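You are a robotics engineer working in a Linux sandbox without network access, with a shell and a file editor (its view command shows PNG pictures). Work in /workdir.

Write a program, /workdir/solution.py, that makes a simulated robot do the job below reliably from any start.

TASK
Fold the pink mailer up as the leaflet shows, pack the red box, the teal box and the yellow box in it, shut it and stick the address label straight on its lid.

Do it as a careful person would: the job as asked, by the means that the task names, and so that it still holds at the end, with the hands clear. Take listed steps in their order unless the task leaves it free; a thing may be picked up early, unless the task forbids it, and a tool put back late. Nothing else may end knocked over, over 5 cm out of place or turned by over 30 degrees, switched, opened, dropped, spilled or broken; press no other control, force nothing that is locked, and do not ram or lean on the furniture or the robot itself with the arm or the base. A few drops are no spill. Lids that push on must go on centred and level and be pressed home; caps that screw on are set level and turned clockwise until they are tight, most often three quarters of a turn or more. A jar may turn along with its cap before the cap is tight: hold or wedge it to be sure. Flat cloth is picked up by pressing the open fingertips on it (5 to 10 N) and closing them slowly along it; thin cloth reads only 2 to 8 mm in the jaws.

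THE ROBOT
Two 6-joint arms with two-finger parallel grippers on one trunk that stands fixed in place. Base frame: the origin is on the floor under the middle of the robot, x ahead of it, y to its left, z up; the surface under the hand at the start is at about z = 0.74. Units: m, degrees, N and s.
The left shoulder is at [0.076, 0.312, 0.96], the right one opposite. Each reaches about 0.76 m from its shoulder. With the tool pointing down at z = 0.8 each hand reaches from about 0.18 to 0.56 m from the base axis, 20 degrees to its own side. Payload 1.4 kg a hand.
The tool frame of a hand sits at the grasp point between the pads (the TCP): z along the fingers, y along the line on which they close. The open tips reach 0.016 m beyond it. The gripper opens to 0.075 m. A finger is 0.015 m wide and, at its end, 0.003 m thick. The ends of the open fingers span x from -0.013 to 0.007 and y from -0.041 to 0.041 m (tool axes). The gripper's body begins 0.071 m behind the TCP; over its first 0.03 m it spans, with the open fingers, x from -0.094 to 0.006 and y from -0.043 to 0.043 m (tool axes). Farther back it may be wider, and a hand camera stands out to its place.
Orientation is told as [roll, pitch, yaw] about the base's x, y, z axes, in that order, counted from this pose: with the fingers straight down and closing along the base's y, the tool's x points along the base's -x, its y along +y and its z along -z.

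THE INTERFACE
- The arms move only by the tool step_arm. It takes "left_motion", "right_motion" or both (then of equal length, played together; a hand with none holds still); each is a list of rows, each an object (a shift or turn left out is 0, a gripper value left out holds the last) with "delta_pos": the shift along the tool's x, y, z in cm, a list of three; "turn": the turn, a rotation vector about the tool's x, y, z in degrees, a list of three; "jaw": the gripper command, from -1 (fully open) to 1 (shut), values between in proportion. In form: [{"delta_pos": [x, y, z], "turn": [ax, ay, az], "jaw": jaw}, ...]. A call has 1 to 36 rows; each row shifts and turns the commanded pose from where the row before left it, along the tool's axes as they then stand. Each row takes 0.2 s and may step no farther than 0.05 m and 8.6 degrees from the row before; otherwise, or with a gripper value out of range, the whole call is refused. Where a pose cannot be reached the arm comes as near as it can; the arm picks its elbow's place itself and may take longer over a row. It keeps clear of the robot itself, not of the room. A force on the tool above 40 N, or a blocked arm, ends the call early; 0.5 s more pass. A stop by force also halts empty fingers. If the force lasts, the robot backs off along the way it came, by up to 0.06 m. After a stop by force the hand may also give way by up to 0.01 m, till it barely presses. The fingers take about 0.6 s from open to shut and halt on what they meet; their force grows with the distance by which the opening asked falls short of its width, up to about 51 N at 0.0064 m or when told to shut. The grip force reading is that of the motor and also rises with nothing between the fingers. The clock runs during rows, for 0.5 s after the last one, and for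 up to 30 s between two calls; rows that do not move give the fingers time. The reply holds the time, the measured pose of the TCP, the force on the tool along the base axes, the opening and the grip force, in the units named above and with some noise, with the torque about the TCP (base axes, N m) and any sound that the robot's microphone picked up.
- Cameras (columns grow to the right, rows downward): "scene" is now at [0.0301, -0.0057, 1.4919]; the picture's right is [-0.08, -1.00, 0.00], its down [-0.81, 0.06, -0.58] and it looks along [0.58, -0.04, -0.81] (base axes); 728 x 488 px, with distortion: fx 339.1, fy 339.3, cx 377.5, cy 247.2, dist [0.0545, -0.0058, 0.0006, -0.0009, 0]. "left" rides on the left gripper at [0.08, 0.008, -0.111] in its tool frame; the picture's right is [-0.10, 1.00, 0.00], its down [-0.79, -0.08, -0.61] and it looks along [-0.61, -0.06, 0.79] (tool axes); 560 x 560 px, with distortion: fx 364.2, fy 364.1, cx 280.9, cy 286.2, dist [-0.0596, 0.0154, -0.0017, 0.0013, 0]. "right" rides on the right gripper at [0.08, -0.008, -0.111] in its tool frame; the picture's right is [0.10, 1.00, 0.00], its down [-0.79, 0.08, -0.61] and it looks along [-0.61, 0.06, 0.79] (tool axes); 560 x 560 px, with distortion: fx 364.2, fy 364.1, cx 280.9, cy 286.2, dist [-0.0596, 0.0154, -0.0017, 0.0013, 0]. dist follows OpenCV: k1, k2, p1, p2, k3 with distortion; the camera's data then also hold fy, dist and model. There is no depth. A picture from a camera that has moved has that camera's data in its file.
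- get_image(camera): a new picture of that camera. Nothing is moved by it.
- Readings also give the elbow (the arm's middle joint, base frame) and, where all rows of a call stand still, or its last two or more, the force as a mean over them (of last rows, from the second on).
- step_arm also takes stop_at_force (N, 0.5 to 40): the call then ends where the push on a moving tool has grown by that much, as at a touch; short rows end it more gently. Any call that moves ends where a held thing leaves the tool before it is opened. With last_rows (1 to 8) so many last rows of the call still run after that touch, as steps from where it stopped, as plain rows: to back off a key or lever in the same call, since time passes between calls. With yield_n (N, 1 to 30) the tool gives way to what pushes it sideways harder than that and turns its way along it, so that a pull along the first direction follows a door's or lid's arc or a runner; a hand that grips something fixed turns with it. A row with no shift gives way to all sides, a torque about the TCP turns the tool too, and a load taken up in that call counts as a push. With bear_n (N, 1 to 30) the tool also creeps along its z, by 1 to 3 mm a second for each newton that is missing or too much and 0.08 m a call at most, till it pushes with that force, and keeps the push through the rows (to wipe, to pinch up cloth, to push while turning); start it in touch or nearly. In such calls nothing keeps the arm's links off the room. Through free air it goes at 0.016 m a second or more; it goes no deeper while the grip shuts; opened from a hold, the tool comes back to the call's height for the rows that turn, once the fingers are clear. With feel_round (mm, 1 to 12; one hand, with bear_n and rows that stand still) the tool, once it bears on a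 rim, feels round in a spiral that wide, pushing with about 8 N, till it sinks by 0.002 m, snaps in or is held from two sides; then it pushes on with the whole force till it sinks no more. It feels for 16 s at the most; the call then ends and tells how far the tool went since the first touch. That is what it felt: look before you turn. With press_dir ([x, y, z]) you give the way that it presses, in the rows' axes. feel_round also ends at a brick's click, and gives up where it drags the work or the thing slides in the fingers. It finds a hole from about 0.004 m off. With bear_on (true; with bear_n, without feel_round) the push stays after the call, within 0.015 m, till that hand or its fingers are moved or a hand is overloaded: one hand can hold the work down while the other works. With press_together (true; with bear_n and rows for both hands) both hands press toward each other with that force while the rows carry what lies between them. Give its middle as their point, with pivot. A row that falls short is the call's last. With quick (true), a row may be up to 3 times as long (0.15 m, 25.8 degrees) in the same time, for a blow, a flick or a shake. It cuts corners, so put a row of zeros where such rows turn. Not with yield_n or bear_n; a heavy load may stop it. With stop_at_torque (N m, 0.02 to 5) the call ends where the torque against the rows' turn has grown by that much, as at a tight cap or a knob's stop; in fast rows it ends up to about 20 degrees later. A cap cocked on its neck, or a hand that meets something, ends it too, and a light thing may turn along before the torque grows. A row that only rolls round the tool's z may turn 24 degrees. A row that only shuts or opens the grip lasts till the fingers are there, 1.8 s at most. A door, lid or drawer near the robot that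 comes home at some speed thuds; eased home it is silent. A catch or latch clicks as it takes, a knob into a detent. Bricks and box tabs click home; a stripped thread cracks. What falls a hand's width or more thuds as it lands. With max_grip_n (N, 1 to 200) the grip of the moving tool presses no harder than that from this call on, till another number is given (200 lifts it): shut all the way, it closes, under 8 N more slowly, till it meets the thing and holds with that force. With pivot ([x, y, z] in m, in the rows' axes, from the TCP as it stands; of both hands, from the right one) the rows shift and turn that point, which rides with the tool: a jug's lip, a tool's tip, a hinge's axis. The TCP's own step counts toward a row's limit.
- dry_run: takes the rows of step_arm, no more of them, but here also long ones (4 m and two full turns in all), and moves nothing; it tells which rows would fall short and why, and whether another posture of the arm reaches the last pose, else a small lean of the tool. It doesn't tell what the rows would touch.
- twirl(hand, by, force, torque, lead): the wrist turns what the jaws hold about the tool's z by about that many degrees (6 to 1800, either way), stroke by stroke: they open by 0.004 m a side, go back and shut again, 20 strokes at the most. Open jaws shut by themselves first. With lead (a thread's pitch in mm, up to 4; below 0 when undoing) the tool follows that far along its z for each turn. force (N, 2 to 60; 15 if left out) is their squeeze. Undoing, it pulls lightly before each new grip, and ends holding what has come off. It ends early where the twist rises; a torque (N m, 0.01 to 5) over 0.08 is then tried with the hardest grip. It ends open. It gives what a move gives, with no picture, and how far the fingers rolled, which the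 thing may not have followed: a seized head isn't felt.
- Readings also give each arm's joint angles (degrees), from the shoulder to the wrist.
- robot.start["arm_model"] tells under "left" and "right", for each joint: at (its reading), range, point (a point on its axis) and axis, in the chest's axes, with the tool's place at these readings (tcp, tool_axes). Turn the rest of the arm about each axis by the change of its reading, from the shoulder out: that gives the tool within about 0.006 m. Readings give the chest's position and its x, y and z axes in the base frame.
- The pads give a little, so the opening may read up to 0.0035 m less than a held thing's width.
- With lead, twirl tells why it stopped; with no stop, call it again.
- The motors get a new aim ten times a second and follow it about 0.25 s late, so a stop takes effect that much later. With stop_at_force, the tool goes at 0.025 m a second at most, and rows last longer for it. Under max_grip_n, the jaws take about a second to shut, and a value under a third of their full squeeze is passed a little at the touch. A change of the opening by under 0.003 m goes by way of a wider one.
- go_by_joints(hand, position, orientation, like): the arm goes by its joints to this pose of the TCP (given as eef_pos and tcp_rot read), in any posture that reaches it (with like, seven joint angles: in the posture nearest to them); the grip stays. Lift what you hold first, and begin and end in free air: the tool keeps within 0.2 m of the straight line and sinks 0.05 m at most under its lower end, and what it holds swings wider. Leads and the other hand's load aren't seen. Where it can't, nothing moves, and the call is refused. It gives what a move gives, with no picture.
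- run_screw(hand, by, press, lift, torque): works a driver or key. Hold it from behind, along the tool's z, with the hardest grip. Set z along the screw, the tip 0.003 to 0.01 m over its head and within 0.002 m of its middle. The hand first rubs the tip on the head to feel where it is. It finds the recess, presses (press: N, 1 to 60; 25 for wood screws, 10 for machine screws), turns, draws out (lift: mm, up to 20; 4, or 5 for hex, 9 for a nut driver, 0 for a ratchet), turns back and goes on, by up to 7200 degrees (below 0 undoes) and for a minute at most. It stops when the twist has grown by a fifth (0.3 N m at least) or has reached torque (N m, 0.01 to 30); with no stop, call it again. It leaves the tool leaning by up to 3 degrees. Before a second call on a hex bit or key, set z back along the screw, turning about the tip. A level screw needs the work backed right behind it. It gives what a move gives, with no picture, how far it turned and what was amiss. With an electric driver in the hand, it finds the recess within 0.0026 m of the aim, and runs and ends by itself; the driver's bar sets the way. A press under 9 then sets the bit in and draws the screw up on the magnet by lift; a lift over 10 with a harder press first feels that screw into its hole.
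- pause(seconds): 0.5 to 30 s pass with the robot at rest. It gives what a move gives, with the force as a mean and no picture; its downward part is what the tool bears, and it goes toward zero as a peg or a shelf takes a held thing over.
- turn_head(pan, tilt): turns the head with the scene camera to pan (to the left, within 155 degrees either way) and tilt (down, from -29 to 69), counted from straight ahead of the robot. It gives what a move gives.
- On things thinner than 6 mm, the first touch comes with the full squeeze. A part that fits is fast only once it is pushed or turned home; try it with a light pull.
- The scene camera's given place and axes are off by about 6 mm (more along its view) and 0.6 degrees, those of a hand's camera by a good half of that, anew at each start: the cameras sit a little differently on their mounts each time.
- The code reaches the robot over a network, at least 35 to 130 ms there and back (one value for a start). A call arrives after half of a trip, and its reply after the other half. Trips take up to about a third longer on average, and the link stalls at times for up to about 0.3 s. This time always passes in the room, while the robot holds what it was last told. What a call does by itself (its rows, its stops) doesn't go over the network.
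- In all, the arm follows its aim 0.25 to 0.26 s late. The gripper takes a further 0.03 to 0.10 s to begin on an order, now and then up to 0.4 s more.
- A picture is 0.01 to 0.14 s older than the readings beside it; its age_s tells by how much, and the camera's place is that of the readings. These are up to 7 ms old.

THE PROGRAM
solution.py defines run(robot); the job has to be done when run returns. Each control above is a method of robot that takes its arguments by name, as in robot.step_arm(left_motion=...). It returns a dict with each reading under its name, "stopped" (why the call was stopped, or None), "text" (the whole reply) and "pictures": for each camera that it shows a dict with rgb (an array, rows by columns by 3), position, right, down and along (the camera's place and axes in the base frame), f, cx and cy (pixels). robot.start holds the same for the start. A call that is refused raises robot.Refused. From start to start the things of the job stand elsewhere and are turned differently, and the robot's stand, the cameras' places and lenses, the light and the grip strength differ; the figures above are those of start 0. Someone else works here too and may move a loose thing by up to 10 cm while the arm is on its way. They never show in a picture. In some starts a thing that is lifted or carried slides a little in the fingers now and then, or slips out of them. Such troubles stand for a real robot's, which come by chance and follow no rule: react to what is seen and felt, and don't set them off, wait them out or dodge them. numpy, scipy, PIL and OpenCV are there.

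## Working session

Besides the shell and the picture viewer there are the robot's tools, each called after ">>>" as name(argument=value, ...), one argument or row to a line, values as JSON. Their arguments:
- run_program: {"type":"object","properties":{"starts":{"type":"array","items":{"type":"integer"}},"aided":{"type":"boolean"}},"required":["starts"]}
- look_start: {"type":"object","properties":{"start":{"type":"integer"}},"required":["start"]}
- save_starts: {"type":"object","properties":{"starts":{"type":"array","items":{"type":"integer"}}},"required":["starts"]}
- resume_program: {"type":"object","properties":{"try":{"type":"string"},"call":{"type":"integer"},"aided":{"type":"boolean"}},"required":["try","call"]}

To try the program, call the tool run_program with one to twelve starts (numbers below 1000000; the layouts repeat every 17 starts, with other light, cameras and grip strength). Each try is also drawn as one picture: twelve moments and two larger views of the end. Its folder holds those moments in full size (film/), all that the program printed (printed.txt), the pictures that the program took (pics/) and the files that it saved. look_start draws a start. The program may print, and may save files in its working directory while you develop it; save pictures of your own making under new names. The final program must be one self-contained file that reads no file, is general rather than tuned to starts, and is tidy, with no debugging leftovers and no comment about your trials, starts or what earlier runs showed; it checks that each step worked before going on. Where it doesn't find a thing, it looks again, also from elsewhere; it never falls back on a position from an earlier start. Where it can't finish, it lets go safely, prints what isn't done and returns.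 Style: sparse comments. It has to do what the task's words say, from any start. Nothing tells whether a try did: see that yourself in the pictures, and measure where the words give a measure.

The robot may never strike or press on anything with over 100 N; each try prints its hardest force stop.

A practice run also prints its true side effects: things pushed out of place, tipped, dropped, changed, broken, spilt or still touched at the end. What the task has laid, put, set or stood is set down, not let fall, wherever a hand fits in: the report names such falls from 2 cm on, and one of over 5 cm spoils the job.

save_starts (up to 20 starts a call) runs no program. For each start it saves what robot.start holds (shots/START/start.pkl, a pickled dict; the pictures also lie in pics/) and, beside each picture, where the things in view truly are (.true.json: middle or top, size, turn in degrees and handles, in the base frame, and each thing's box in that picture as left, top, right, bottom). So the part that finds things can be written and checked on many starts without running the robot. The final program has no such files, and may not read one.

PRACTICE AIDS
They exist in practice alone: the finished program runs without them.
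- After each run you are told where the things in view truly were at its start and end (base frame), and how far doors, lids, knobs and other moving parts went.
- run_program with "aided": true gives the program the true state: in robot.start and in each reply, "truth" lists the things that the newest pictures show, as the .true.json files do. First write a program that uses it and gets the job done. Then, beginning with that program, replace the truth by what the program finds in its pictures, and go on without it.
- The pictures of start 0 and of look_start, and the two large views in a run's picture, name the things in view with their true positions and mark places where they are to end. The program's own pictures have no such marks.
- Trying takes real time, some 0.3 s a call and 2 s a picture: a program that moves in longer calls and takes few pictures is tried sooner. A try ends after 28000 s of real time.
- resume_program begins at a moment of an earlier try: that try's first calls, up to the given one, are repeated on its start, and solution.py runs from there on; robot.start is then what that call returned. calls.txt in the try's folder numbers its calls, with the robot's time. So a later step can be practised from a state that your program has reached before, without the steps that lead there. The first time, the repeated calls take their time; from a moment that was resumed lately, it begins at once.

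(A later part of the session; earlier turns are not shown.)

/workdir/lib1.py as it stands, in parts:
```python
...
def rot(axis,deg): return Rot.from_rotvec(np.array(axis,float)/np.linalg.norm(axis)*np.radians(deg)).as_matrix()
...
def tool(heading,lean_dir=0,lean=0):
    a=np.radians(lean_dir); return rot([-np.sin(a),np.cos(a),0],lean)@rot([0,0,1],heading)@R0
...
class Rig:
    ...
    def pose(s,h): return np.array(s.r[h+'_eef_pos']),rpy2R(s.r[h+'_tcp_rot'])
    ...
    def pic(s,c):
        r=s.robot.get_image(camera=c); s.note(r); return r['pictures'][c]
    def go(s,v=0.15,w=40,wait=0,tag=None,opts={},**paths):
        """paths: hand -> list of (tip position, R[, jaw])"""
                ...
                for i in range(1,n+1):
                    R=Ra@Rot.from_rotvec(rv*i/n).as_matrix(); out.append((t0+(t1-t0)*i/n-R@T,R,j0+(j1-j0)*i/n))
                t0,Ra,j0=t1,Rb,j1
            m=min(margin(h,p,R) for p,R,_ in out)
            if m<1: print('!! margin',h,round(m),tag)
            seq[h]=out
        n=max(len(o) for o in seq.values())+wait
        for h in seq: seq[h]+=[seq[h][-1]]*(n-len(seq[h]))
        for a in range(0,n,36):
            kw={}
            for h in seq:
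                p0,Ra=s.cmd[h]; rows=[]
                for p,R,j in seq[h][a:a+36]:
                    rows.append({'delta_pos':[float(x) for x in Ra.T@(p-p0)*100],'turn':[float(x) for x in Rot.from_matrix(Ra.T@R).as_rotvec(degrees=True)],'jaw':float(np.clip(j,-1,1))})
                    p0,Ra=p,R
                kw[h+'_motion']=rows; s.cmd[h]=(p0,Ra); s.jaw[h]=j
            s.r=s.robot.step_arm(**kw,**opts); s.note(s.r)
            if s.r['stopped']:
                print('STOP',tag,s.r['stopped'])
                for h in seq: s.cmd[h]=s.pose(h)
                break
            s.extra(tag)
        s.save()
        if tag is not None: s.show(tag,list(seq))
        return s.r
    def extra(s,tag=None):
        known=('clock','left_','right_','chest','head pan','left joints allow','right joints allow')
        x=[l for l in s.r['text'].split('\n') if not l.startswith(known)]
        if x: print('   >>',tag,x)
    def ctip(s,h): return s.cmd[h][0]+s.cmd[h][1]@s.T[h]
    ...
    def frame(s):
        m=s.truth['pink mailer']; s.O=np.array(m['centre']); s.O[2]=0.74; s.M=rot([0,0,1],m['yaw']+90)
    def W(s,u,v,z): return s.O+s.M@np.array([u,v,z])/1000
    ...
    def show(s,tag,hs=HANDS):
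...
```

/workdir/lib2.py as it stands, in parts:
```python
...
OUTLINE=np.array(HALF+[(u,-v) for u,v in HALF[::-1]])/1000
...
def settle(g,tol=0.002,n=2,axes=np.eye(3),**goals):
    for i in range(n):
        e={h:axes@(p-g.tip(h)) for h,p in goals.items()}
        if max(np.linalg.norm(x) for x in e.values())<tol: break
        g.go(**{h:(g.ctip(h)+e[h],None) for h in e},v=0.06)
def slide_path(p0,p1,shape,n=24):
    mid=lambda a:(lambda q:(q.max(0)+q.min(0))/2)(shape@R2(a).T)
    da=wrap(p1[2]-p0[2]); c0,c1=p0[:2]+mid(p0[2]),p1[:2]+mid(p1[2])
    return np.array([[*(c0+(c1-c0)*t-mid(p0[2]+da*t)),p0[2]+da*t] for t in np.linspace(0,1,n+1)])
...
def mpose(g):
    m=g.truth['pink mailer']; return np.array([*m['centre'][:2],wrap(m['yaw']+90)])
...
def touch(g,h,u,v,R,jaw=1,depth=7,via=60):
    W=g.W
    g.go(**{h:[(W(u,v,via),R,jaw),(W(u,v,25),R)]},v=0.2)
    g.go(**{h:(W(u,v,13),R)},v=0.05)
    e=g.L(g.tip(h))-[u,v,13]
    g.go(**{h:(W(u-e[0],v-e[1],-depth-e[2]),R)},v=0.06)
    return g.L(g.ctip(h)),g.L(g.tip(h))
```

View /workdir/start0/pics/000_scene.png

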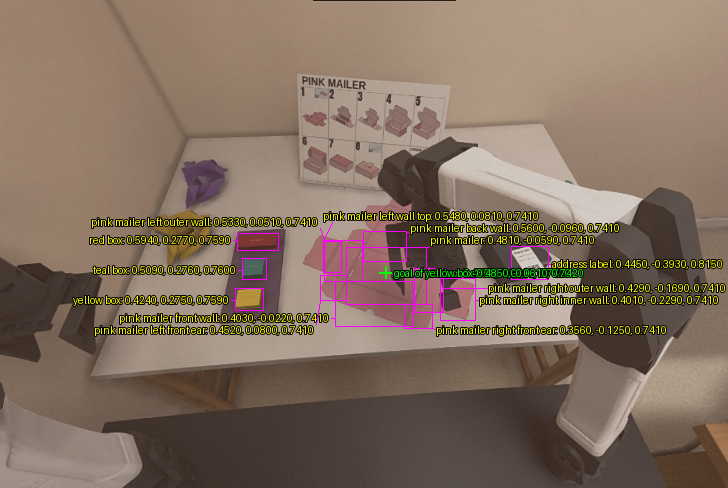

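```bash
cd /workdir; cat runs/023_start5/printed.txt | cut -c1-220 | tail -30; echo; cat runs/024_start5/printed.txt | cut -c1-220; ls runs/024_start5 runs/024_start5/pics tmp; cat sheet.py geo.py dry.py
```

```text
resumed 59.7 59.7
down  r c[250 -3 15] m[250.6 0.5 20.4] e[1 1 0] F[0.4 -0.1 0.5] | M[2 0 1] -176/0 LID39 TF1
arc  r c[200 -3 5] m[204.3 1.6 10.4] e[1 -1 0] F[0.9 -0.8 1.5] | M[2 0 1] -176/0 LID41 TF1
arc  r c[150 -3 3] m[153.8 0.9 7. ] e[1 -1 0] F[0.5 1.7 -0.3] | M[2 0 1] -176/0 BW1 LID51 TF1
arc  r c[115 -3 3] m[117.9 -4.9 -2.1] e[0 -1 0] F[0.8 -0.6 -0.5] | M[2 0 1] -176/0 BW3 LID62 TF1
arc  r c[92 -3 6] m[115.5 -3.6 -2.1] e[0 -3 -1] F[12.3 -0.7 4.1] | M[2 0 1] -176/0 BW3 LID65 TF1
arc  r c[80 -3 25] m[115.1 -2.9 5.5] e[0 -7 -1] F[12.1 1.1 0. ] | M[2 0 1] -176/0 BW9 LID66 TF1
arc  r c[60 -3 42] m[105.6 -0.4 25.5] e[0 -9 -1] F[12.6 -0.9 4.7] | M[-1 1 1] -176/0 BW29 FW1 LID53 TF1
arc  r c[35 -3 48] m[50.2 -3.1 43.2] e[0 -4 0] F[2.4 -2.1 0.8] | M[-1 2 1] -176/0 BW94 FW1 LID38
   >> arc ['the left forearm leant on something, up to 7 N']
arc  r c[5 -3 40] m[24.1 -3.8 35.6] e[0 -4 0] F[3.4 -1.4 0.9] | M[-1 2 1] -176/0 BW129 FW1 LID-12
arc  r c[-15 -3 22] m[11.8 -4. 28.5] e[0 -4 -1] F[7.4 -2.1 3.9] | M[-1 2 1] -176/0 BW144 LBE-11 LID-31 RBE-11
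arc  r c[-18 -3 8] m[9.4 -4.1 24.9] e[-1 -4 0] F[7.4 -1.6 8.2] | M[-1 2 1] -176/0 BW149 LBE-24 LID-36 RBE-24
back  r c[150 -3 80] m[147.6 -7.1 72.9] e[-1 0 0] F[0.3 -1.7 -0.5] | M[-1 2 1] -176/0 BW73 LID-2 RBE-10 TF-1

resumed 75.9 76.0
over  l c[-150 0 60] m[-150.7 -0.2 62.7] e[-1 1 0] F[1. 1.4 0.2] r c[40 0 245] m[39.8 -1.8 239.3] e[-1 0 0] F[0.7 -0. 1.1] | M[-1 -1 1] -176/0 LID-2 TF-1
hold  r c[27 -4 -36] m[21.7 0.9 -0.4] e[0 1 0] F[1.6 -0.7 14. ] | M[-1 -1 1] -176/0 BW70 LBE-10 LID-2 RBE-10
land  l c[-132 24 -16] m[-130.2 25.7 0.3] e[0 -1 0] F[0.2 1.2 5.3] | M[-1 -1 1] -176/0 BW69 LBE-10 LID-2 RBE-10
push  l c[-80 24 -4] m[-85.7 23.6 6.7] e[0 1 0] F[-0.8 -1.5 0.3] | M[-1 -1 1] -176/0 BW69 FW1 LBE-10 LID-2 RBE-10
up   l c[-72 24 50] m[-76.9 24.2 45. ] e[0 1 0] F[0.7 -0.1 -0.3] | M[-1 -1 1] -176/0 BW69 FW1 LBE-10 LID-2 RBE-10
away  l c[-130 24 0] m[-126.2 27.1 14.9] e[1 0 0] F[0.5 0.3 0.5] | M[-1 -1 1] -176/0 BW69 FW1 LBE-10 LID-2 RBE-10
arc  l c[-95 24 10] m[-98.2 23.3 19.1] e[0 1 0] F[-1. -1.9 1.2] | M[-1 -1 1] -176/0 BW69 FW1 LBE-10 LID-2 RBE-10
arc  l c[-65 24 35] m[-71.9 16.9 30.9] e[-1 2 0] F[-0.3 -1.1 -0.1] | M[-1 -1 1] -176/0 BW69 FW1 LBE-10 LID-2 RBE-10
arc  l c[-30 24 45] m[-32.6 23.1 53.1] e[0 1 0] F[-0.9 -1.8 0.2] | M[-1 -1 1] -176/0 BW69 FW1 LBE-10 LID-2 RBE-10
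arc  l c[5 24 35] m[1.6 22.4 44.6] e[0 1 0] F[-1. -0.4 1.1] | M[-1 -1 1] -176/0 BW69 FW1 LBE-10 LID-2 RBE-10
arc  l c[12 24 10] m[9.4 23. 19.2] e[0 0 0] F[-1.3 -2.2 0.7] | M[-1 -1 1] -176/0 BW69 FW1 LBE-10 LID-2 RBE-10
arc  l c[10 24 -10] m[9.1 25. 3.7] e[0 0 0] F[-1.5 -1.5 1.4] | M[-1 -1 1] -176/0 BW69 FW1 LBE-10 LID-2 RBE-10
arc  l c[ 8 24 -25] m[13.9 24.5 3. ] e[0 -2 -1] F[-2.3 -1.3 4.4] | M[-1 -1 1] -176/0 BW69 FW1 LBE-10 LID-2 RBE-10
back  l c[-110 24 80] m[-107.2 19.5 78.7] e[-1 0 0] F[1. 1. -0.2] | M[-1 -1 1] -176/0 BW69 FW1 LBE-10 LID-2 RBE-10
runs/024_start5:
calls.txt
film
film.png
pics
printed.txt
solution.py
state.pkl

runs/024_start5/pics:
089_right.json
089_right.png
090_scene.json
090_scene.png
103_scene.json
103_scene.png
113_scene.json
113_scene.png
115_scene.json
115_scene.png

tmp:
a.png
b.png
c.png
m0.png
m12.png
m6.png
touch.py
import cv2, numpy as np, glob, sys, os
# usage: sheet.py run pattern [cols] [scale] [from] [to]
run=sorted(glob.glob('/workdir/runs/*'))[-1] if sys.argv[1]=='-' else glob.glob('/workdir/runs/'+sys.argv[1]+'_*')[0]
f=[x for x in sorted(glob.glob(run+'/pics/*.png'),key=lambda p:int(os.path.basename(p).split('_')[0])) if any(k in os.path.basename(x) for k in sys.argv[2].split(',')) or sys.argv[2]=='all']
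cols=int(sys.argv[3]) if len(sys.argv)>3 else 3; sc=float(sys.argv[4]) if len(sys.argv)>4 else 1
f=f[int(sys.argv[5]) if len(sys.argv)>5 else 0:int(sys.argv[6]) if len(sys.argv)>6 else None]
ims=[]
for n in f:
    i=cv2.imread(n)
    if 'scene' in n: i=cv2.resize(i[60:420,200:560],(560,560),interpolation=cv2.INTER_CUBIC)
    else: i=cv2.rotate(i,cv2.ROTATE_180)
    i=cv2.resize(i,None,fx=sc,fy=sc,interpolation=cv2.INTER_AREA if sc<1 else cv2.INTER_CUBIC)
    cv2.putText(i,os.path.basename(n)[:-4],(4,16),0,0.55,(0,255,255),1); ims.append(i)
while len(ims)%cols: ims.append(np.zeros_like(ims[0]))
cv2.imwrite('/workdir/tmp/a.png',np.vstack([np.hstack(ims[k:k+cols]) for k in range(0,len(ims),cols)])); print(run,len(f))
# geometric model of the hands and the mailer, for planning only
from lib0 import *
from scipy.spatial import cKDTree, ConvexHull
def rot(axis,deg): return Rot.from_rotvec(np.array(axis,float)/np.linalg.norm(axis)*np.radians(deg)).as_matrix()
def surf(V,step=0.004):
    V=np.array(V,float); H=ConvexHull(V); out=[]
    for a,b,c in V[H.simplices]:
        n=int(np.ceil(max(np.linalg.norm(b-a),np.linalg.norm(c-a),np.linalg.norm(b-c))/step)); i,j=np.meshgrid(np.arange(n+1),np.arange(n+1)); k=i+j<=n
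        out.append(a+np.outer(i[k]/n,b-a)+np.outer(j[k]/n,c-a))
    P=np.vstack(out); _,ix=np.unique(np.round(P/step*1.3).astype(int),axis=0,return_index=True)
    return np.vstack([V[H.vertices],P[ix]])
def box(x,y,z): return np.array([[a,b,c] for a in x for b in y for c in z])
def cyl(p,q,r):
    p=np.array(p,float);q=np.array(q,float);d=(q-p)/np.linalg.norm(q-p);a=np.cross(d,[.3,.5,.8]);a/=np.linalg.norm(a);b=np.cross(d,a)
    return np.array([e+r*(np.cos(t)*a+np.sin(t)*b) for e in(p,q) for t in np.arange(12)*np.pi/6])
PROF=[(0,-.007,.0025),(.026,-.028,.006),(.045,-.052,.014),(.056,-.075,.019),(.064,-.094,.022),(.087,-.094,.022)]
FING=[np.array([[x,y,0.016-h] for h,x0,t in PROF[i:i+2] for x in(x0,.007) for y in(0,t)]) for i in range(5)]
def camparts(s): 
    c=np.array([0.08,-0.008*s,-0.111]); al=np.array([-0.607,0.0607*s,0.792]); ri=np.array([0.0995*s,0.995,0]); dn=np.cross(al,ri)
    return [c+box([-.013,.013],[-.013,.013],[-.024,-0.002])@np.array([ri,dn,al]),cyl([-.02,0,-.125],c-al*.014,0.005)]
BODY=[box([-.094,.006],[-.043,.043],[-.071,-.101]),cyl([-.044,0,-.1],[-.044,0,-.15],.031)]
# wrist pieces in the frame (a5, lateral, tool z) at the wrist point
WR=[cyl([0,0,.02],[0,0,-.035],.031)]
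# link 4 in the frame (a5, n, d) at the wrist point
L4=[cyl([.03,0,0],[.085,0,0],.031),box([.0,.07],[-.03,.03],[-.074,-.035]),cyl([0,-.04,-.0741],[0,.04,-.0741],.033)]
# forearm in the frame (along, n, up) at the wrist pitch point
FA=[box([-.255,-.02],[-.028,.028],[-.028,.03])]
UA=[box([-.02,.29],[-.05,.05],[-.035,.035])]
_c={}
def S(key,L,step):
    if key not in _c: _c[key]=[surf(V,step) for V in L]
    return _c[key]
def parts(h,p,R,w,cloud=True):
    s=1 if h=='right' else -1; out={}
    f=(lambda k,L,st:S(k,L,st)) if cloud else (lambda k,L,st:L)
    for k,sd in (('f+',1),('f-',-1)): out[k]=[(V*[1,sd,1]+[0,sd*w/2,0])@R.T+p for V in f('f',FING,.003)]
    out['body']=[V@R.T+p for V in f('b',BODY,.005)]
    out['cam']=[V@R.T+p for V in f('c'+h,camparts(s),.004)]
    b=np.array([0.06,-0.3*s,0.96]); Wp=p-R@np.array([0.044,0,0.1662]); Wd=Wp-b
    a=np.arctan2(Wd[1],Wd[0]); u=np.array([np.cos(a),np.sin(a),0]); n=np.array([-np.sin(a),np.cos(a),0]); z=R[:,2]; Z=np.array([0,0,1.])
    ph=np.arctan2(-z[2],z@u); a5=np.sin(ph)*u+np.cos(ph)*Z; d=np.cos(ph)*u-np.sin(ph)*Z
    out['wrist']=[V@np.array([a5,np.cross(z,a5),z])+Wp for V in f('w',WR,.006)]
    out['l4']=[V@np.array([a5,n,d])+Wp for V in f('l4',L4,.006)]
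    q=ik(h,p,R)
    if q is not None:
        fp=np.radians(q[1]+q[2]-90); al=np.cos(fp)*u-np.sin(fp)*Z; up=np.sin(fp)*u+np.cos(fp)*Z
        out['fore']=[V@np.array([al,n,up])+Wp-0.0741*d for V in f('fa',FA,.008)]
        q2=np.radians(q[1]); al=np.sin(q2)*u+np.cos(q2)*Z
        out['upper']=[V@np.array([al,n,np.cross(al,n)])+b+0.02*u for V in f('ua',UA,.012)]
    return out
def cloud(h,p,R,w):
    o=parts(h,p,R,w); N=[];P=[]
    for k,L in o.items():
        for V in L: P.append(V); N+=[k]*len(V)
    return np.vstack(P),np.array(N)
def armdist(A,B):
    (P,N),(Q,K)=A,B; d,i=cKDTree(P).query(Q,distance_upper_bound=0.08); j=d.argmin()
    return (d[j],N[i[j]],K[j]) if np.isfinite(d[j]) else (0.08,'-','-')
def platdist(C):
    P,N=C; k=N!='upper'; P=P[k]; e=np.c_[P[:,0]-0.165,P[:,2]-0.862]
    d=np.linalg.norm(np.maximum(e,0),axis=1)+np.minimum(e.max(1),0); i=d.argmin(); return d[i],N[k][i]
def tabledist(C):
    P,N=C; k=(N!='f+')&(N!='f-'); i=P[k,2].argmin(); return P[k][i,2]-0.74,N[k][i]
import sys,pickle,json,numpy as np
sys.path.insert(0,'/workdir')
import importlib.util
sp=importlib.util.spec_from_file_location('sol','/workdir/solution.py'); S=importlib.util.module_from_spec(sp); sp.loader.exec_module(S)
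from scipy.spatial.transform import Rotation as Rot
class Fake:
    class Refused(Exception): pass
    def __init__(s,k):
        s.start=pickle.load(open(f'/workdir/shots/{k}/start.pkl','rb')); T={}
        for c in ['scene','left','right']:
            for t in json.load(open(f'/workdir/shots/{k}/pics/000_{c}.true.json'))['things']: T[t['name']]=t
        s.start['truth']=list(T.values()); s.r=dict(s.start); s.t=0; s.n=0; s.log=[]
        s.P={h:(np.array(s.r[h+'_eef_pos']),S.rpy2R(s.r[h+'_tcp_rot'])) for h in('left','right')}; s.J={'left':-1,'right':-1}
    def step_arm(s,**kw):
        n=max(len(kw.get(h+'_motion',[])) for h in s.P); s.n+=1; s.t+=0.2*n+0.55
        for i in range(n):
            for h in s.P:
                if h+'_motion' not in kw: continue
                row=kw[h+'_motion'][i]; p,R=s.P[h]
                assert np.linalg.norm(row['delta_pos'])<=5 and np.linalg.norm(row['turn'])<=8.6,row
                s.P[h]=(p+R@row['delta_pos']/100,R@Rot.from_rotvec(row['turn'],degrees=True).as_matrix()); s.J[h]=row.get('jaw',s.J[h])
            s.log.append((s.n,dict(s.P),dict(s.J)))
        s.r=dict(s.r)
        for h in s.P: s.r[h+'_eef_pos']=s.P[h][0]; s.r[h+'_tcp_rot']=S.R2rpy(s.P[h][1]); s.r[h+'_grip_width']=(1-s.J[h])/2*0.075
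        return s.r
    def get_image(s,camera): s.n+=1; return s.r
    def turn_head(s,**k): s.n+=1; return s.r
    def pause(s,seconds): s.n+=1; s.t+=seconds; return s.r
if __name__=='__main__':
    import io,contextlib
    f=Fake(int(sys.argv[1])); b=io.StringIO()
    with contextlib.redirect_stdout(b): S.run(f)
    print('\n'.join(l for l in b.getvalue().split('\n') if '!!' in l or len(sys.argv)>2)); print('calls',f.n,'time',round(f.t))
    import geo
    worst={}
    for n,P,J in f.log:
        C={h:geo.cloud(h,*P[h],(1-J[h])/2*0.075) for h in P}
        for key,val,lim in [('arms',geo.armdist(C['left'],C['right']),0.012)]+[('plat '+h,geo.platdist(C[h]),0.01) for h in C]+[('table '+h,geo.tabledist(C[h]),0.005) for h in C]:
            if val[0]<lim and val[0]<worst.get((n,key),(9,))[0]: worst[(n,key)]=val
    for k,v in worst.items(): print(k,round(v[0]*1000),*v[1:])
```

```bash
cd /workdir; cat > body.py <<'E'
def carry(g,h,goal,u=-60,v=-35):
    g.pic('scene'); g.frame(); W=g.W; M=g.M
    g.go(**{h:[(W(u,v,110),M@tool(90),0)]},v=0.2)
    g.go(**{h:[(W(u,v,40),M@tool(90),0)]},v=0.12)
    settle(g,**{h:W(u,v,42)}); g.show('at wall',[h])
    g.go(**{h:(None,None,1)},wait=4,tag='grip')
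    p0=mpose(g); t0=g.ctip(h); R=g.cmd[h][1]; pts=[]
    for x,y,a in slide_path(p0,np.array(goal),OUTLINE[abs(OUTLINE[:,0])<0.07],12)[1:]:
        Q=rot(Z,a-p0[2]); pts.append((Q@(t0-[*p0[:2],0])+[x,y,0],Q@R))
    g.go(**{h:pts},v=0.15,tag='carried')
    g.go(**{h:(None,None,0)},wait=2); g.go(**{h:(g.ctip(h)+[0,0,0.07],None)},tag='left it')
    g.pic('scene'); g.frame(); print(mpose(g))
def run(robot):
    g=Rig(robot); g.pic('scene'); g.frame(); W=g.W; M=g.M
    g.go(left=[(W(-42,0,30),None),(W(-125,0,50),M@tool(90))],right=[(W(170,0,130),M@tool(90,0,20)),(W(190,0,240),M@tool(90,0,15))],v=0.2)
    g.go(left=[(W(-150,0,60),M@tool(90,180,10))],right=[(W(40,0,245),M@tool(90,-90,20))],v=0.2,tag='over')
    touch(g,'right',20,0,M@tool(90,0,5),depth=30,via=100); g.show('hold',['right'])
    h='left'; R=lambda l:M@tool(90,180,l)
    for k in range(3):
        c,m=touch(g,h,-131,25,R(0),depth=2,via=40); g.show('land',[h]); v=c[1]; z=c[2]+2-2*k
        g.go(left=[(W(-105,v,z),R(1)),(W(-80,v,z),R(5))],v=0.05,tag='push')
        g.go(left=[(W(-80,v,z+30),R(5)),(W(-68,v,z+52),R(5))],v=0.08,tag='up')
        if g.a('front wall')>20: break
    g.go(left=[(W(-115,v,40),R(10)),(W(-135,v,25),R(20)),(W(-130,v,z+12),R(25))],v=0.1,tag='away')
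    for u,dz,l in ((-95,20,30),(-65,42,35),(-30,50,40),(-5,40,42),(0,20,42),(0,5,42),(0,-5,42),(0,-15,42),(0,-25,42)):
        g.go(left=[(W(u,v,z+dz),R(l))],v=0.1,tag='arc')
        if g.a('front wall')>156: break
    g.pic('scene')
    g.go(left=[(W(-10,v,35),R(40)),(W(-70,v,70),R(30)),(W(-130,v,90),R(20)),(np.array([0.33,0.3,0.9]),tool(0))],v=0.15,tag='back')
    g.go(right=[(W(15,0,30),None),(W(0,0,110),M@tool(90))],tag='unhold')
    carry(g,'right',[0.40,-0.1,0])
E
./mk 023; python3 dry.py 5 | head -20
```

```text
23:03:21
!! margin left -8 None
!! margin right -99 None
!! margin left -12 over
!! margin right -99 over
!! margin left -9 None
!! margin left -6 None
!! margin left -99 None
!! margin left -99 push
!! margin left -99 up
!! margin left -99 None
!! margin left -6 None
!! margin left -99 None
!! margin left -99 push
!! margin left -99 up
!! margin left -99 None
!! margin left -6 None
!! margin left -99 None
!! margin left -99 push
!! margin left -99 up
!! margin left -99 away
```

>>> resume_program(
  try="023_start5",
  call=70,
  aided=true,
)

```text
start 5: the program ran to its end; ended at 116 s after 33 calls; force stops 0; side effects: none; picture: runs/025_start5/film.png
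truly, at the start (base frame, m): pink mailer middle [0.427, -0.176, 0.741], turned -110.0 degrees; red box middle [0.524, 0.158, 0.759], turned -91.0 degrees; pink mailer inside top [0.431, -0.178, 0.742], turned -110.0 degrees; teal box middle [0.439, 0.16, 0.76], turned -91.0 degrees; yellow box middle [0.354, 0.161, 0.759], turned -91.0 degrees; address label middle [0.467, -0.48, 0.815], turned -98.0 degrees; pink mailer right front ear middle [0.308, -0.253, 0.741], turned to -0.0 degrees (shut 90.0, open 0.0); pink mailer right outer wall middle [0.385, -0.291, 0.741], turned to -0.0 degrees (shut 90.0, open 0.0); pink mailer front wall middle [0.345, -0.147, 0.741], turned to 0.0 degrees (shut 90.0, open 0.0); pink mailer right wall top middle [0.374, -0.322, 0.741], turned to 0.0 degrees (shut 90.0, open 0.0); purple gift board middle [0.439, 0.16, 0.745], turned -91.0 degrees; pink mailer right inner wall middle [0.362, -0.353, 0.741], turned to 0.0 degrees (shut 90.0, open 0.0); pink mailer left front ear middle [0.385, -0.041, 0.741], turned to -0.0 degrees (shut 90.0, open 0.0); pink mailer right back ear middle [0.468, -0.312, 0.741], turned to 0.0 degrees (shut 90.0, open 0.0); pink mailer back wall middle [0.509, -0.206, 0.741], turned to -0.0 degrees (shut 90.0, open 0.0); pink mailer left inner wall middle [0.491, 0.0, 0.741], turned to 0.0 degrees (shut 90.0, open 0.0)
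truly, at the end (base frame, m): pink mailer middle [0.407, -0.083, 0.741], turned -166.0 degrees; red box middle [0.524, 0.158, 0.759], turned -91.0 degrees; pink mailer inside top [0.408, -0.087, 0.742], turned -166.0 degrees; teal box middle [0.439, 0.16, 0.76], turned -91.0 degrees; yellow box middle [0.354, 0.161, 0.759], turned -91.0 degrees; pink mailer right lid wing middle [0.33, -0.214, 0.847], turned to 0.4 degrees (shut 90.0, open 0.0); pink mailer right back ear middle [0.314, -0.179, 0.766], turned to -7.9 degrees (shut 90.0, open 0.0); pink mailer lid middle [0.432, -0.188, 0.846], turned to -1.7 degrees (shut 90.0, open 0.0); pink mailer back wall middle [0.423, -0.15, 0.769], turned to 64.3 degrees (shut 90.0, open 0.0); pink mailer right outer wall middle [0.288, -0.112, 0.741], turned to 0.0 degrees (shut 90.0, open 0.0); pink mailer right wall top middle [0.256, -0.12, 0.741], turned to 0.2 degrees (shut 90.0, open 0.0); pink mailer tuck flap middle [0.442, -0.226, 0.919], turned to -1.3 degrees (shut 90.0, open 0.0); pink mailer right inner wall middle [0.224, -0.128, 0.741], turned to 0.0 degrees (shut 90.0, open 0.0); pink mailer right front ear middle [0.277, -0.027, 0.744], turned to 0.4 degrees (shut 90.0, open 0.0); pink mailer front wall middle [0.386, 0.001, 0.744], turned to 6.1 degrees (shut 90.0, open 0.0); pink mailer left lid wing middle [0.535, -0.163, 0.847], turned to 0.1 degrees (shut 90.0, open 0.0)
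truly, parts that move: pink mailer right front ear turns from 90 (shut) to 0 (open) degrees: -0 at the start, -0 to 0.4 on the way, 0.4 at the end; pink mailer right outer wall turns from 90 (shut) to 0 (open) degrees: -0 at the start, -0 to -0 on the way, 0 at the end; pink mailer front wall turns from 90 (shut) to 0 (open) degrees: 0 at the start, 0 to 25.6 on the way, 6.1 at the end; pink mailer right wall top turns from 90 (shut) to 0 (open) degrees: 0 at the start, 0 to 0.2 on the way, 0.2 at the end; pink mailer right inner wall turns from 90 (shut) to 0 (open) degrees: 0 at the start, 0 to 0 on the way, 0 at the end; pink mailer left front ear turns from 90 (shut) to 0 (open) degrees: -0 at the start, -0 to 0.3 on the way, 0.3 at the end; pink mailer right back ear turns from 90 (shut) to 0 (open) degrees: 0 at the start, -10.2 to 0 on the way, -7.9 at the end; pink mailer back wall turns from 90 (shut) to 0 (open) degrees: -0 at the start, -0 to 72.7 on the way, 64.3 at the end
resumed 75.9 76.0
over  l c[-150 0 60] m[-150.7 -0.8 62.4] e[-1 1 0] F[0.8 0.9 0.1] r c[40 0 245] m[39.6 -2. 240. ] e[-1 0 0] F[-0.3 1.9 1. ] | M[-1 -1 1] -176/0 LID-2 TF-1
hold  r c[23 -3 -36] m[17.6 1.7 0.2] e[0 1 0] F[1.7 -0.7 15.4] | M[-1 -1 1] -176/0 BW73 LBE-10 LID-2 RBE-10
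land  l c[-132 23 -17] m[-130.3 25.6 -0.2] e[0 -1 0] F[-0.7 -0.4 5.9] | M[-1 -1 1] -176/0 BW73 LBE-10 LID-2 RBE-10
push  l c[-80 23 -15] m[-114.3 24.7 0.4] e[-1 6 0] F[-7.1 -1. 3.6] | M[-1 -1 1] -176/0 BW73 FW1 LBE-10 LID-2 RBE-10
up   l c[-68 23 37] m[-108.2 24.8 28.2] e[-1 7 0] F[-6.5 1.1 0.4] | M[-1 -1 1] -176/0 BW73 FW26 LBE-10 LID-2 RBE-10
away  l c[-130 23 -3] m[-127.5 26.1 11.4] e[1 0 0] F[-0.3 -0.9 0.3] | M[-1 -1 1] -176/0 BW73 FW6 LBE-10 LID-2 RBE-10
arc  l c[-95 23 5] m[-100.4 21.9 13.9] e[0 1 0] F[-1. -1. 0.5] | M[-1 -1 1] -176/0 BW73 FW6 LBE-10 LID-2 RBE-10
arc  l c[-65 23 27] m[-72.2 18. 27.3] e[-1 2 0] F[-0.7 -0.2 -0.2] | M[-1 -1 1] -176/0 BW73 FW6 LBE-10 LID-2 RBE-10
arc  l c[-30 23 35] m[-34.6 22.9 44.8] e[0 1 0] F[0.1 -1.4 0.7] | M[-1 -1 1] -176/0 BW73 FW6 LBE-10 LID-2 RBE-10
arc  l c[-5 23 25] m[-9.2 22.5 34.7] e[0 1 0] F[-0.9 0.1 0. ] | M[-1 -1 1] -176/0 BW73 FW6 LBE-10 LID-2 RBE-10
arc  l c[0 23 5] m[-4.2 22.3 13.8] e[0 1 0] F[-1.5 -1.7 2.5] | M[-1 -1 1] -176/0 BW73 FW6 LBE-10 LID-2 RBE-10
arc  l c[ 0 23 -10] m[-2.7 23.7 3.7] e[0 0 0] F[-0.9 -1. 0.9] | M[-1 -1 1] -176/0 BW73 FW6 LBE-10 LID-2 RBE-10
arc  l c[ 0 23 -20] m[0.6 25. 3.5] e[0 -1 0] F[-1.4 -0.2 2.9] | M[-1 -1 1] -176/0 BW73 FW6 LBE-10 LID-2 RBE-10
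arc  l c[ 0 23 -30] m[4.3 25.8 2. ] e[0 -2 -1] F[-4.6 -1.5 7.2] | M[-1 -1 1] -176/0 BW73 FW6 LBE-10 LID-2 RBE-10
arc  l c[ 0 23 -40] m[11.4 32.2 1.7] e[1 -4 -1] F[-1.9 -0.7 5.7] | M[-1 -1 1] -176/0 BW73 FW6 LBE-10 LID-2 RBE-10
back  l c[-373 -35 160] m[-369.6 -33.6 164.9] e[0 0 0] F[0.8 0.6 0.4] | M[-1 -1 1] -176/0 BW72 FW6 LBE-10 LID-2 RBE-10
unhold  r c[ 0 0 110] m[2.5 -2.7 99.3] e[-1 0 0] F[1.6 -0.3 -1.3] | M[-1 -1 1] -176/0 BW72 FW6 LBE-10 LID-2 RBE-10 TF-1
at wall r c[-57 -37 35] m[-61.4 -34.8 41.9] e[0 1 0] F[-1.7 -0.5 -0.1] | M[0 0 1] -176/0 BW72 FW6 LID-2 RBE-10
grip  r c[-57 -37 35] m[-60.1 -36.1 38.4] e[0 1 0] F[-0.6 0.5 0.7] | M[0 0 1] -176/0 BW72 FW6 LID-2 RBE-10
carried r c[64 -51 35] m[63.2 -55.6 30.9] e[-1 0 0] F[-0.4 1.2 0.5] | M[15 16 1] -166/0 BW64 FW6 LBE-8 LID-2 RBE-8 TF-1
left it r c[64 -51 105] m[65.4 -55.9 99.2] e[-1 0 0] F[0.2 -0.9 0.3] | M[15 16 1] -166/0 BW64 FW6 LID-2 RBE-8 TF-1
[  0.407  -0.083 -76.   ]
```

```bash
cd /workdir; python3 - <<'E'
s=open('body.py').read()
s=s.replace("""        g.go(left=[(W(-80,v,z+30),R(5)),(W(-68,v,z+52),R(5))],v=0.08,tag='up')
        if g.a('front wall')>20: break
    g.go(left=[(W(-115,v,40),R(10)),(W(-135,v,25),R(20)),(W(-130,v,z+12),R(25))],v=0.1,tag='away')
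""","""        g.go(left=[(W(-77,v,z+35),R(5)),(W(-58,v,z+66),R(7))],v=0.08,tag='up')
        g.go(left=[(W(-28,v,z+60),R(15))],v=0.08,tag='in')
        g.go(left=[(W(-60,v,80),R(15)),(W(-125,v,70),R(15)),(W(-135,v,25),R(20)),(W(-130,v,z+10),R(25))],v=0.15,tag='away')
        if g.a('front wall')>15: break
""").replace("(-95,20,30),(-65,42,35),(-30,50,40)","(-100,12,25),(-65,38,30),(-30,48,38)")
open('body.py','w').write(s)
E
./mk 023
```

```text
23:05:44
```

>>> resume_program(
  try="023_start5",
  call=70,
  aided=true,
)

```text
start 5: the program ran to its end; ended at 141 s after 48 calls; force stops 3, the hardest at 40 N; side effects: none; picture: runs/026_start5/film.png
truly, at the start (base frame, m): pink mailer middle [0.427, -0.176, 0.741], turned -110.0 degrees; red box middle [0.524, 0.158, 0.759], turned -91.0 degrees; pink mailer inside top [0.431, -0.178, 0.742], turned -110.0 degrees; teal box middle [0.439, 0.16, 0.76], turned -91.0 degrees; yellow box middle [0.354, 0.161, 0.759], turned -91.0 degrees; address label middle [0.467, -0.48, 0.815], turned -98.0 degrees; pink mailer right front ear middle [0.308, -0.253, 0.741], turned to -0.0 degrees (shut 90.0, open 0.0); pink mailer right outer wall middle [0.385, -0.291, 0.741], turned to -0.0 degrees (shut 90.0, open 0.0); pink mailer front wall middle [0.345, -0.147, 0.741], turned to 0.0 degrees (shut 90.0, open 0.0); pink mailer right wall top middle [0.374, -0.322, 0.741], turned to 0.0 degrees (shut 90.0, open 0.0); purple gift board middle [0.439, 0.16, 0.745], turned -91.0 degrees; pink mailer right inner wall middle [0.362, -0.353, 0.741], turned to 0.0 degrees (shut 90.0, open 0.0); pink mailer left front ear middle [0.385, -0.041, 0.741], turned to -0.0 degrees (shut 90.0,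 open 0.0); pink mailer right back ear middle [0.468, -0.312, 0.741], turned to 0.0 degrees (shut 90.0, open 0.0); pink mailer back wall middle [0.509, -0.206, 0.741], turned to -0.0 degrees (shut 90.0, open 0.0); pink mailer left inner wall middle [0.491, 0.0, 0.741], turned to 0.0 degrees (shut 90.0, open 0.0)
truly, at the end (base frame, m): pink mailer middle [0.386, -0.147, 0.741], turned 176.0 degrees; red box middle [0.523, 0.156, 0.759], turned -90.0 degrees; pink mailer inside top [0.386, -0.151, 0.742], turned 176.0 degrees; teal box middle [0.438, 0.157, 0.76], turned -90.0 degrees; yellow box middle [0.353, 0.158, 0.759], turned -91.0 degrees; pink mailer lid middle [0.379, -0.252, 0.847], turned to -1.8 degrees (shut 90.0, open 0.0); pink mailer back wall middle [0.381, -0.215, 0.769], turned to 65.9 degrees (shut 90.0, open 0.0); pink mailer right lid wing middle [0.273, -0.245, 0.848], turned to 0.4 degrees (shut 90.0, open 0.0); pink mailer right back ear middle [0.269, -0.21, 0.766], turned to -8.3 degrees (shut 90.0, open 0.0); pink mailer right outer wall middle [0.264, -0.139, 0.741], turned to 0.0 degrees (shut 90.0, open 0.0); pink mailer front wall middle [0.391, -0.061, 0.749], turned to 14.6 degrees (shut 90.0, open 0.0); pink mailer right front ear middle [0.278, -0.055, 0.749], turned to 0.4 degrees (shut 90.0, open 0.0); pink mailer right wall top middle [0.231, -0.136, 0.741], turned to 0.1 degrees (shut 90.0, open 0.0); pink mailer tuck flap middle [0.377, -0.288, 0.921], turned to -1.3 degrees (shut 90.0, open 0.0); pink mailer right inner wall middle [0.198, -0.134, 0.741], turned to -0.0 degrees (shut 90.0, open 0.0); pink mailer left lid wing middle [0.484, -0.259, 0.848], turned to 0.1 degrees (shut 90.0, open 0.0)
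truly, parts that move: pink mailer right front ear turns from 90 (shut) to 0 (open) degrees: -0 at the start, -0 to 0.4 on the way, 0.4 at the end; pink mailer right outer wall turns from 90 (shut) to 0 (open) degrees: -0 at the start, -0 to 0.2 on the way, 0 at the end; pink mailer front wall turns from 90 (shut) to 0 (open) degrees: 0 at the start, 0 to 35.7 on the way, 14.6 at the end; pink mailer right wall top turns from 90 (shut) to 0 (open) degrees: 0 at the start, 0 to 0.2 on the way, 0.1 at the end; pink mailer right inner wall turns from 90 (shut) to 0 (open) degrees: 0 at the start, 0 to 0 on the way, -0 at the end; pink mailer left front ear turns from 90 (shut) to 0 (open) degrees: -0 at the start, -0 to 0.3 on the way, 0.3 at the end; pink mailer right back ear turns from 90 (shut) to 0 (open) degrees: 0 at the start, -10.2 to 0 on the way, -8.3 at the end; pink mailer back wall turns from 90 (shut) to 0 (open) degrees: -0 at the start, -0 to 72.7 on the way, 65.9 at the end
72 FW15 LBE-10 LID-2 RBE-10
arc  l c[-30 24 14] m[-111.7 20. 11.8] e[-1 18 1] F[-10.3 0.1 2.6] | M[-1 -1 1] -176/0 BW72 FW13 LBE-10 LID-2 RBE-10
arc  l c[-5 24 6] m[-108.3 20.2 0.5] e[-2 21 2] F[-15.2 -0.2 8.1] | M[2 0 1] -176/0 BW70 FW3 LBE-10 LID-2 RBE-10
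arc  l c[ 0 24 -14] m[-108. 20. -0.7] e[-3 21 3] F[-20.6 -2.4 19.3] | M[3 0 1] -176/0 BW70 FW3 LBE-10 LID-2 RBE-10
arc  l c[ 0 24 -29] m[-107.5 19.8 -1.5] e[-5 18 3] F[-25.1 -3.4 26.7] | M[3 0 1] -176/0 BW70 FW3 LBE-10 LID-2 RBE-10
STOP arc stopped in row 1 (left hand): the force on the tool passed its limit at 40 N (the readings are from after the stop); the commanded pose is now the measured one
arc  l c[-114 16 2] m[-113.7 16.4 2.1] e[0 0 0] F[0.4 0.3 0.8] | M[7 0 1] -178/0 BW70 FW10 LBE-10 LID-2 RBE-10
STOP arc stopped in row 4 (left hand): the force on the tool passed its limit at 40 N (the readings are from after the stop); the commanded pose is now the measured one
arc  l c[-90 29 1] m[-90.2 28.6 1.4] e[0 0 0] F[0.6 0.3 -0.1] | M[23 0 1] 178/0 BW69 FW11 LBE-10 LID-2 RBE-10
STOP arc stopped in row 4 (left hand): the force on the tool passed its limit at 40 N (the readings are from after the stop); the commanded pose is now the measured one
arc  l c[-73 37 2] m[-72.9 37.4 1.8] e[0 0 0] F[0.3 0.3 0.9] | M[35 3 1] 173/0 BW69 FW11 LBE-10 LID-2 RBE-10
   >> back ['stops so far: 3, the hardest at 40 N']
back  l c[-373 -35 160] m[-367.9 -31. 155.1] e[0 -1 0] F[0.5 0.6 0.2] | M[76 -10 1] 176/0 BW66 FW15 LBE-8 LID-2 RBE-8
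   >> unhold ['stops so far: 3, the hardest at 40 N']
unhold  r c[ 0 0 110] m[ 1.6 3.1 141. ] e[-2 1 0] F[0.3 -0.8 -1.3] | M[76 -10 1] 176/0 BW66 FW15 LBE-8 LID-2 TF-1
   >> None ['stops so far: 3, the hardest at 40 N']
   >> None ['stops so far: 3, the hardest at 40 N']
   >> None ['stops so far: 3, the hardest at 40 N']
at wall r c[-58 -42 -4] m[-60.4 -34.3 42. ] e[0 2 -1] F[1.4 0.1 -0.1] | M[0 0 1] 176/0 BW66 FW15 LID-2 RBE-8
   >> grip ['stops so far: 3, the hardest at 40 N']
grip  r c[-58 -42 -4] m[-60.7 -36. 40.1] e[0 2 0] F[0. -0.7 -0.1] | M[0 0 1] 176/0 BW66 FW15 LID-2 RBE-8
   >> carried ['stops so far: 3, the hardest at 40 N']
carried r c[-2 -44 -4] m[-6.3 -43.9 32.2] e[-1 1 -1] F[0.1 0.5 -0.3] | M[0 0 1] 176/0 BW66 FW15 LBE-8 LID-2 RBE-8
   >> None ['stops so far: 3, the hardest at 40 N']
   >> left it ['stops so far: 3, the hardest at 40 N']
left it r c[-2 -44 66] m[-3.1 -44. 99.9] e[-1 1 -1] F[1. -1. -0.2] | M[0 0 1] 176/0 BW66 FW15 LID-2 RBE-8 TF-1
[  0.386  -0.147 -94.   ]
```

```bash
cd /workdir; head -12 runs/026_start5/printed.txt | cut -c1-200; cat runs/026_start5/calls.txt | sed -n 68,90p | cut -c1-150
```

```text
resumed 75.9 76.0
over  l c[-150 0 60] m[-150.9 -0.8 62.6] e[-1 1 0] F[0.8 0.9 0.1] r c[40 0 245] m[40. -2.1 239. ] e[-1 0 0] F[1. -0.2 -0.2] | M[-1 -1 1] -176/0 LID-2 TF-1
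hold  r c[23 -4 -36] m[17.8 1.5 -0.1] e[1 0 0] F[1.7 -0.4 15.7] | M[-1 -1 1] -176/0 BW73 LBE-10 LID-2 RBE-10
land  l c[-132 24 -15] m[-129.5 26.  0.5] e[0 -1 0] F[0. 1.9 4.1] | M[-1 -1 1] -176/0 BW73 LBE-10 LID-2 RBE-10
push  l c[-80 24 -13] m[-114.1 24.6 0.6] e[0 6 0] F[-8.3 -1.9 4.6] | M[-1 -1 1] -176/0 BW73 LBE-10 LID-2 RBE-10
   >> up ['left hand out of reach, approached as far as the arm can: row 6 (row 6: the arm would meet the other arm; short by 0.007 m and 0.0 degrees)']
up   l c[-58 24 53] m[-102.5 24.8 37.5] e[-1 9 0] F[-5.8 -0.3 0.4] | M[-1 -1 1] -176/0 BW73 FW36 LBE-10 LID-2 RBE-10
   >> in ['left hand out of reach, approached as far as the arm can: row 1 (row 1: the arm would meet the other arm; short by 0.014 m and 4.0 degrees)']
in   l c[-28 24 47] m[-102.4 24.9 37.5] e[-1 17 0] F[-6.1 -0.5 0.7] | M[-1 -1 1] -176/0 BW73 FW36 LBE-10 LID-2 RBE-10
away  l c[-130 24 -3] m[-166.8 28.9 29.7] e[1 8 0] F[0. -1. 1.6] | M[-1 -1 1] -176/0 BW73 FW13 LBE-10 LID-2 RBE-10
land  l c[-97 25 -32] m[-148.7 23.  0.3] e[-1 9 0] F[-2.8 -2.3 5.1] | M[-1 -1 1] -176/0 BW72 FW13 LBE-10 LID-2 RBE-10
push  l c[-80 25 -32] m[-147.2 22.7 0.8] e[0 13 0] F[-4.3 -0.9 6.4] | M[-1 -1 1] -176/0 BW72 FW13 LBE-10 LID-2 RBE-10
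68 75.9 s step_arm
69 75.9 s get_image
70 76.0 s get_image
71 76.0 s get_image
72 77.6 s step_arm
73 79.0 s step_arm
74 80.8 s step_arm
75 81.7 s step_arm
76 83.3 s step_arm
77 84.4 s step_arm
78 85.4 s step_arm
79 86.5 s step_arm
80 88.3 s step_arm
81 90.0 s step_arm
82 90.8 s step_arm
83 93.0 s step_arm
84 94.5 s step_arm
85 95.5 s step_arm
86 97.1 s step_arm
87 98.4 s step_arm
88 100.2 s step_arm
89 101.2 s step_arm
90 103.7 s step_arm
```

```bash
cd /workdir; sed -n '/^def run/,/^STATE/p' runs/023_start5/solution.py | cut -c1-200 | grep -v STATE;  sed -n '/^def run/,/^STATE/p' runs/021_start5/solution.py | cut -c1-200 | grep -v STATE; grep -h "other arm" runs/*/printed.txt | cut -c1-200 | head
```

```text
def run(robot):
    g=Rig(robot); g.pic('scene'); W=g.W; M=g.M
    h='right'; R=lambda l:M@tool(90,0,l); v=-3
    g.go(right=[(W(200,v,105),R(35)),(W(250,v,70),R(35)),(W(250,v,15),R(32))],v=0.12,tag='down')
    g.pic('scene')
    for u,z,l in ((200,5,42),(150,3,48),(115,3,48),(92,6,48),(80,25,45),(60,42,40),(35,48,35),(5,40,25),(-15,22,18),(-18,8,15)):
        g.go(right=[(W(u,v,z),R(l))],v=0.1,tag='arc')
        if u in (150,80,5): g.pic('scene')
    g.pic('scene'); g.pic('right'); g.pic('left')
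    g.go(right=[(W(10,v,40),R(20)),(W(70,v,50),R(35)),(W(150,v,80),R(35))],v=0.1,tag='back')
    g.pic('scene'); g.pic('right')
def run(robot):
    g=Rig(robot); g.pic('scene'); g.frame(); W=g.W; M=g.M
    touch(g,'left',-42,0,M@tool(90,180,18),depth=32); g.show('hold',['left'])
    h='right'; R=lambda l:M@tool(90,0,l)
    c,m=touch(g,h,297,0,R(0),depth=4); g.show('land',[h])
    g.go(right=[(W(275,c[1],m[2]-3),R(0)),(W(255,c[1],m[2]-4),R(3))],v=0.05,tag='push')
    g.go(right=[(W(255,c[1],30),R(3)),(W(250,c[1],60),R(3))],v=0.08,tag='up')
    g.go(right=[(W(238,c[1],95),R(3))],v=0.08,tag='up')
    g.go(right=[(W(215,c[1],125),R(3))],v=0.08,tag='up')
    g.go(right=[(W(190,c[1],145),R(3))],v=0.08,tag='up')
    g.pic('scene'); g.pic('right')
    t=g.L(g.tip(h))
    g.go(right=[(W(300,0,t[2]),R(3))],v=0.08,tag='away')
    g.pic('scene'); g.pic('right')
    quiet(g)
[0, -3, 0] right hand would fall short: row 1 (row 1: the arm would meet the other arm; short by 0.021 m and 0.0 degrees; no clear posture reaches the last pose from here; it does with the tool turned
[-3, 0, 0] right hand would fall short: row 1 (row 1: the arm would meet the other arm; short by 0.025 m and 0.0 degrees; no clear posture reaches the last pose from here; it does with the tool turned
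[-20, 0, 0] right hand would fall short: row 1 (row 1: the arm would meet the other arm; short by 0.195 m and 0.0 degrees; no clear posture reaches the last pose from here; it does with the tool turne
[0, -20, 0] right hand would fall short: row 1 (row 1: the arm would meet the other arm; short by 0.191 m and 0.0 degrees; another posture of the arm reaches the last pose)
[0, 0, -20] right hand would fall short: row 1 (row 1: the arm would meet the other arm; short by 0.124 m and 0.0 degrees; no clear posture reaches the last pose from here; it does with the tool turne
right hand out of reach, approached as far as the arm can: row 2 (row 2: the arm would meet the other arm; short by 0.01 m and 0.0 degrees)
right hand would fall short: row 2 (row 2: the arm would meet the other arm; short by 0.013 m and 0.0 degrees; another posture of the arm reaches the last pose)
right hand would fall short: row 2 (row 2: the arm would meet the other arm; short by 0.152 m and 0.0 degrees; no clear posture reaches the last pose from here; it does with the tool turned by [13.0, 
   >> up ['left hand out of reach, approached as far as the arm can: row 6 (row 6: the arm would meet the other arm; short by 0.007 m and 0.0 degrees)']
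   >> in ['left hand out of reach, approached as far as the arm can: row 1 (row 1: the arm would meet the other arm; short by 0.014 m and 4.0 degrees)']
```

```bash
cd /workdir; python3 - <<'E'
s=open('lib1.py').read()
s=s.replace("""            if s.r['stopped']:
""","""            if 'out of reach' in s.r['text'] and not s.r['stopped']:
                s.extra(tag)
                for h in seq:
                    if h+' hand out of reach' in s.r['text']: s.cmd[h]=s.pose(h)
                break
            if s.r['stopped']:
""")
s=s.replace("'right joints allow')","'right joints allow','stops so far')")
s=s.replace("""        for a in range(0,n,36):
""","""        wr=lambda h,i:(lambda p,R:p-R@[0.044,0,0.166])(*(seq[h][i][:2] if h in seq else s.cmd[h]))
        d=min(np.linalg.norm(wr('left',i)-wr('right',i)) for i in range(n))
        if d<0.135: print('!! wrists',round(d*1000),tag)
        for a in range(0,n,36):
""")
open('lib1.py','w').write(s)
s=open('body.py').read()
s=s.replace("touch(g,'right',20,0,M@tool(90,0,5)","touch(g,'right',25,0,M@tool(90,0,12)")
s=s.replace("(W(-77,v,z+35),R(5)),(W(-58,v,z+66),R(7))","(W(-77,v,z+35),R(7)),(W(-58,v,z+66),R(12))").replace("(W(-28,v,z+60),R(15))","(W(-28,v,z+60),R(22))").replace("(W(-60,v,80),R(15))","(W(-60,v,80),R(20))")
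open('body.py','w').write(s)
E
./mk 023
```

```text
23:08:49
```

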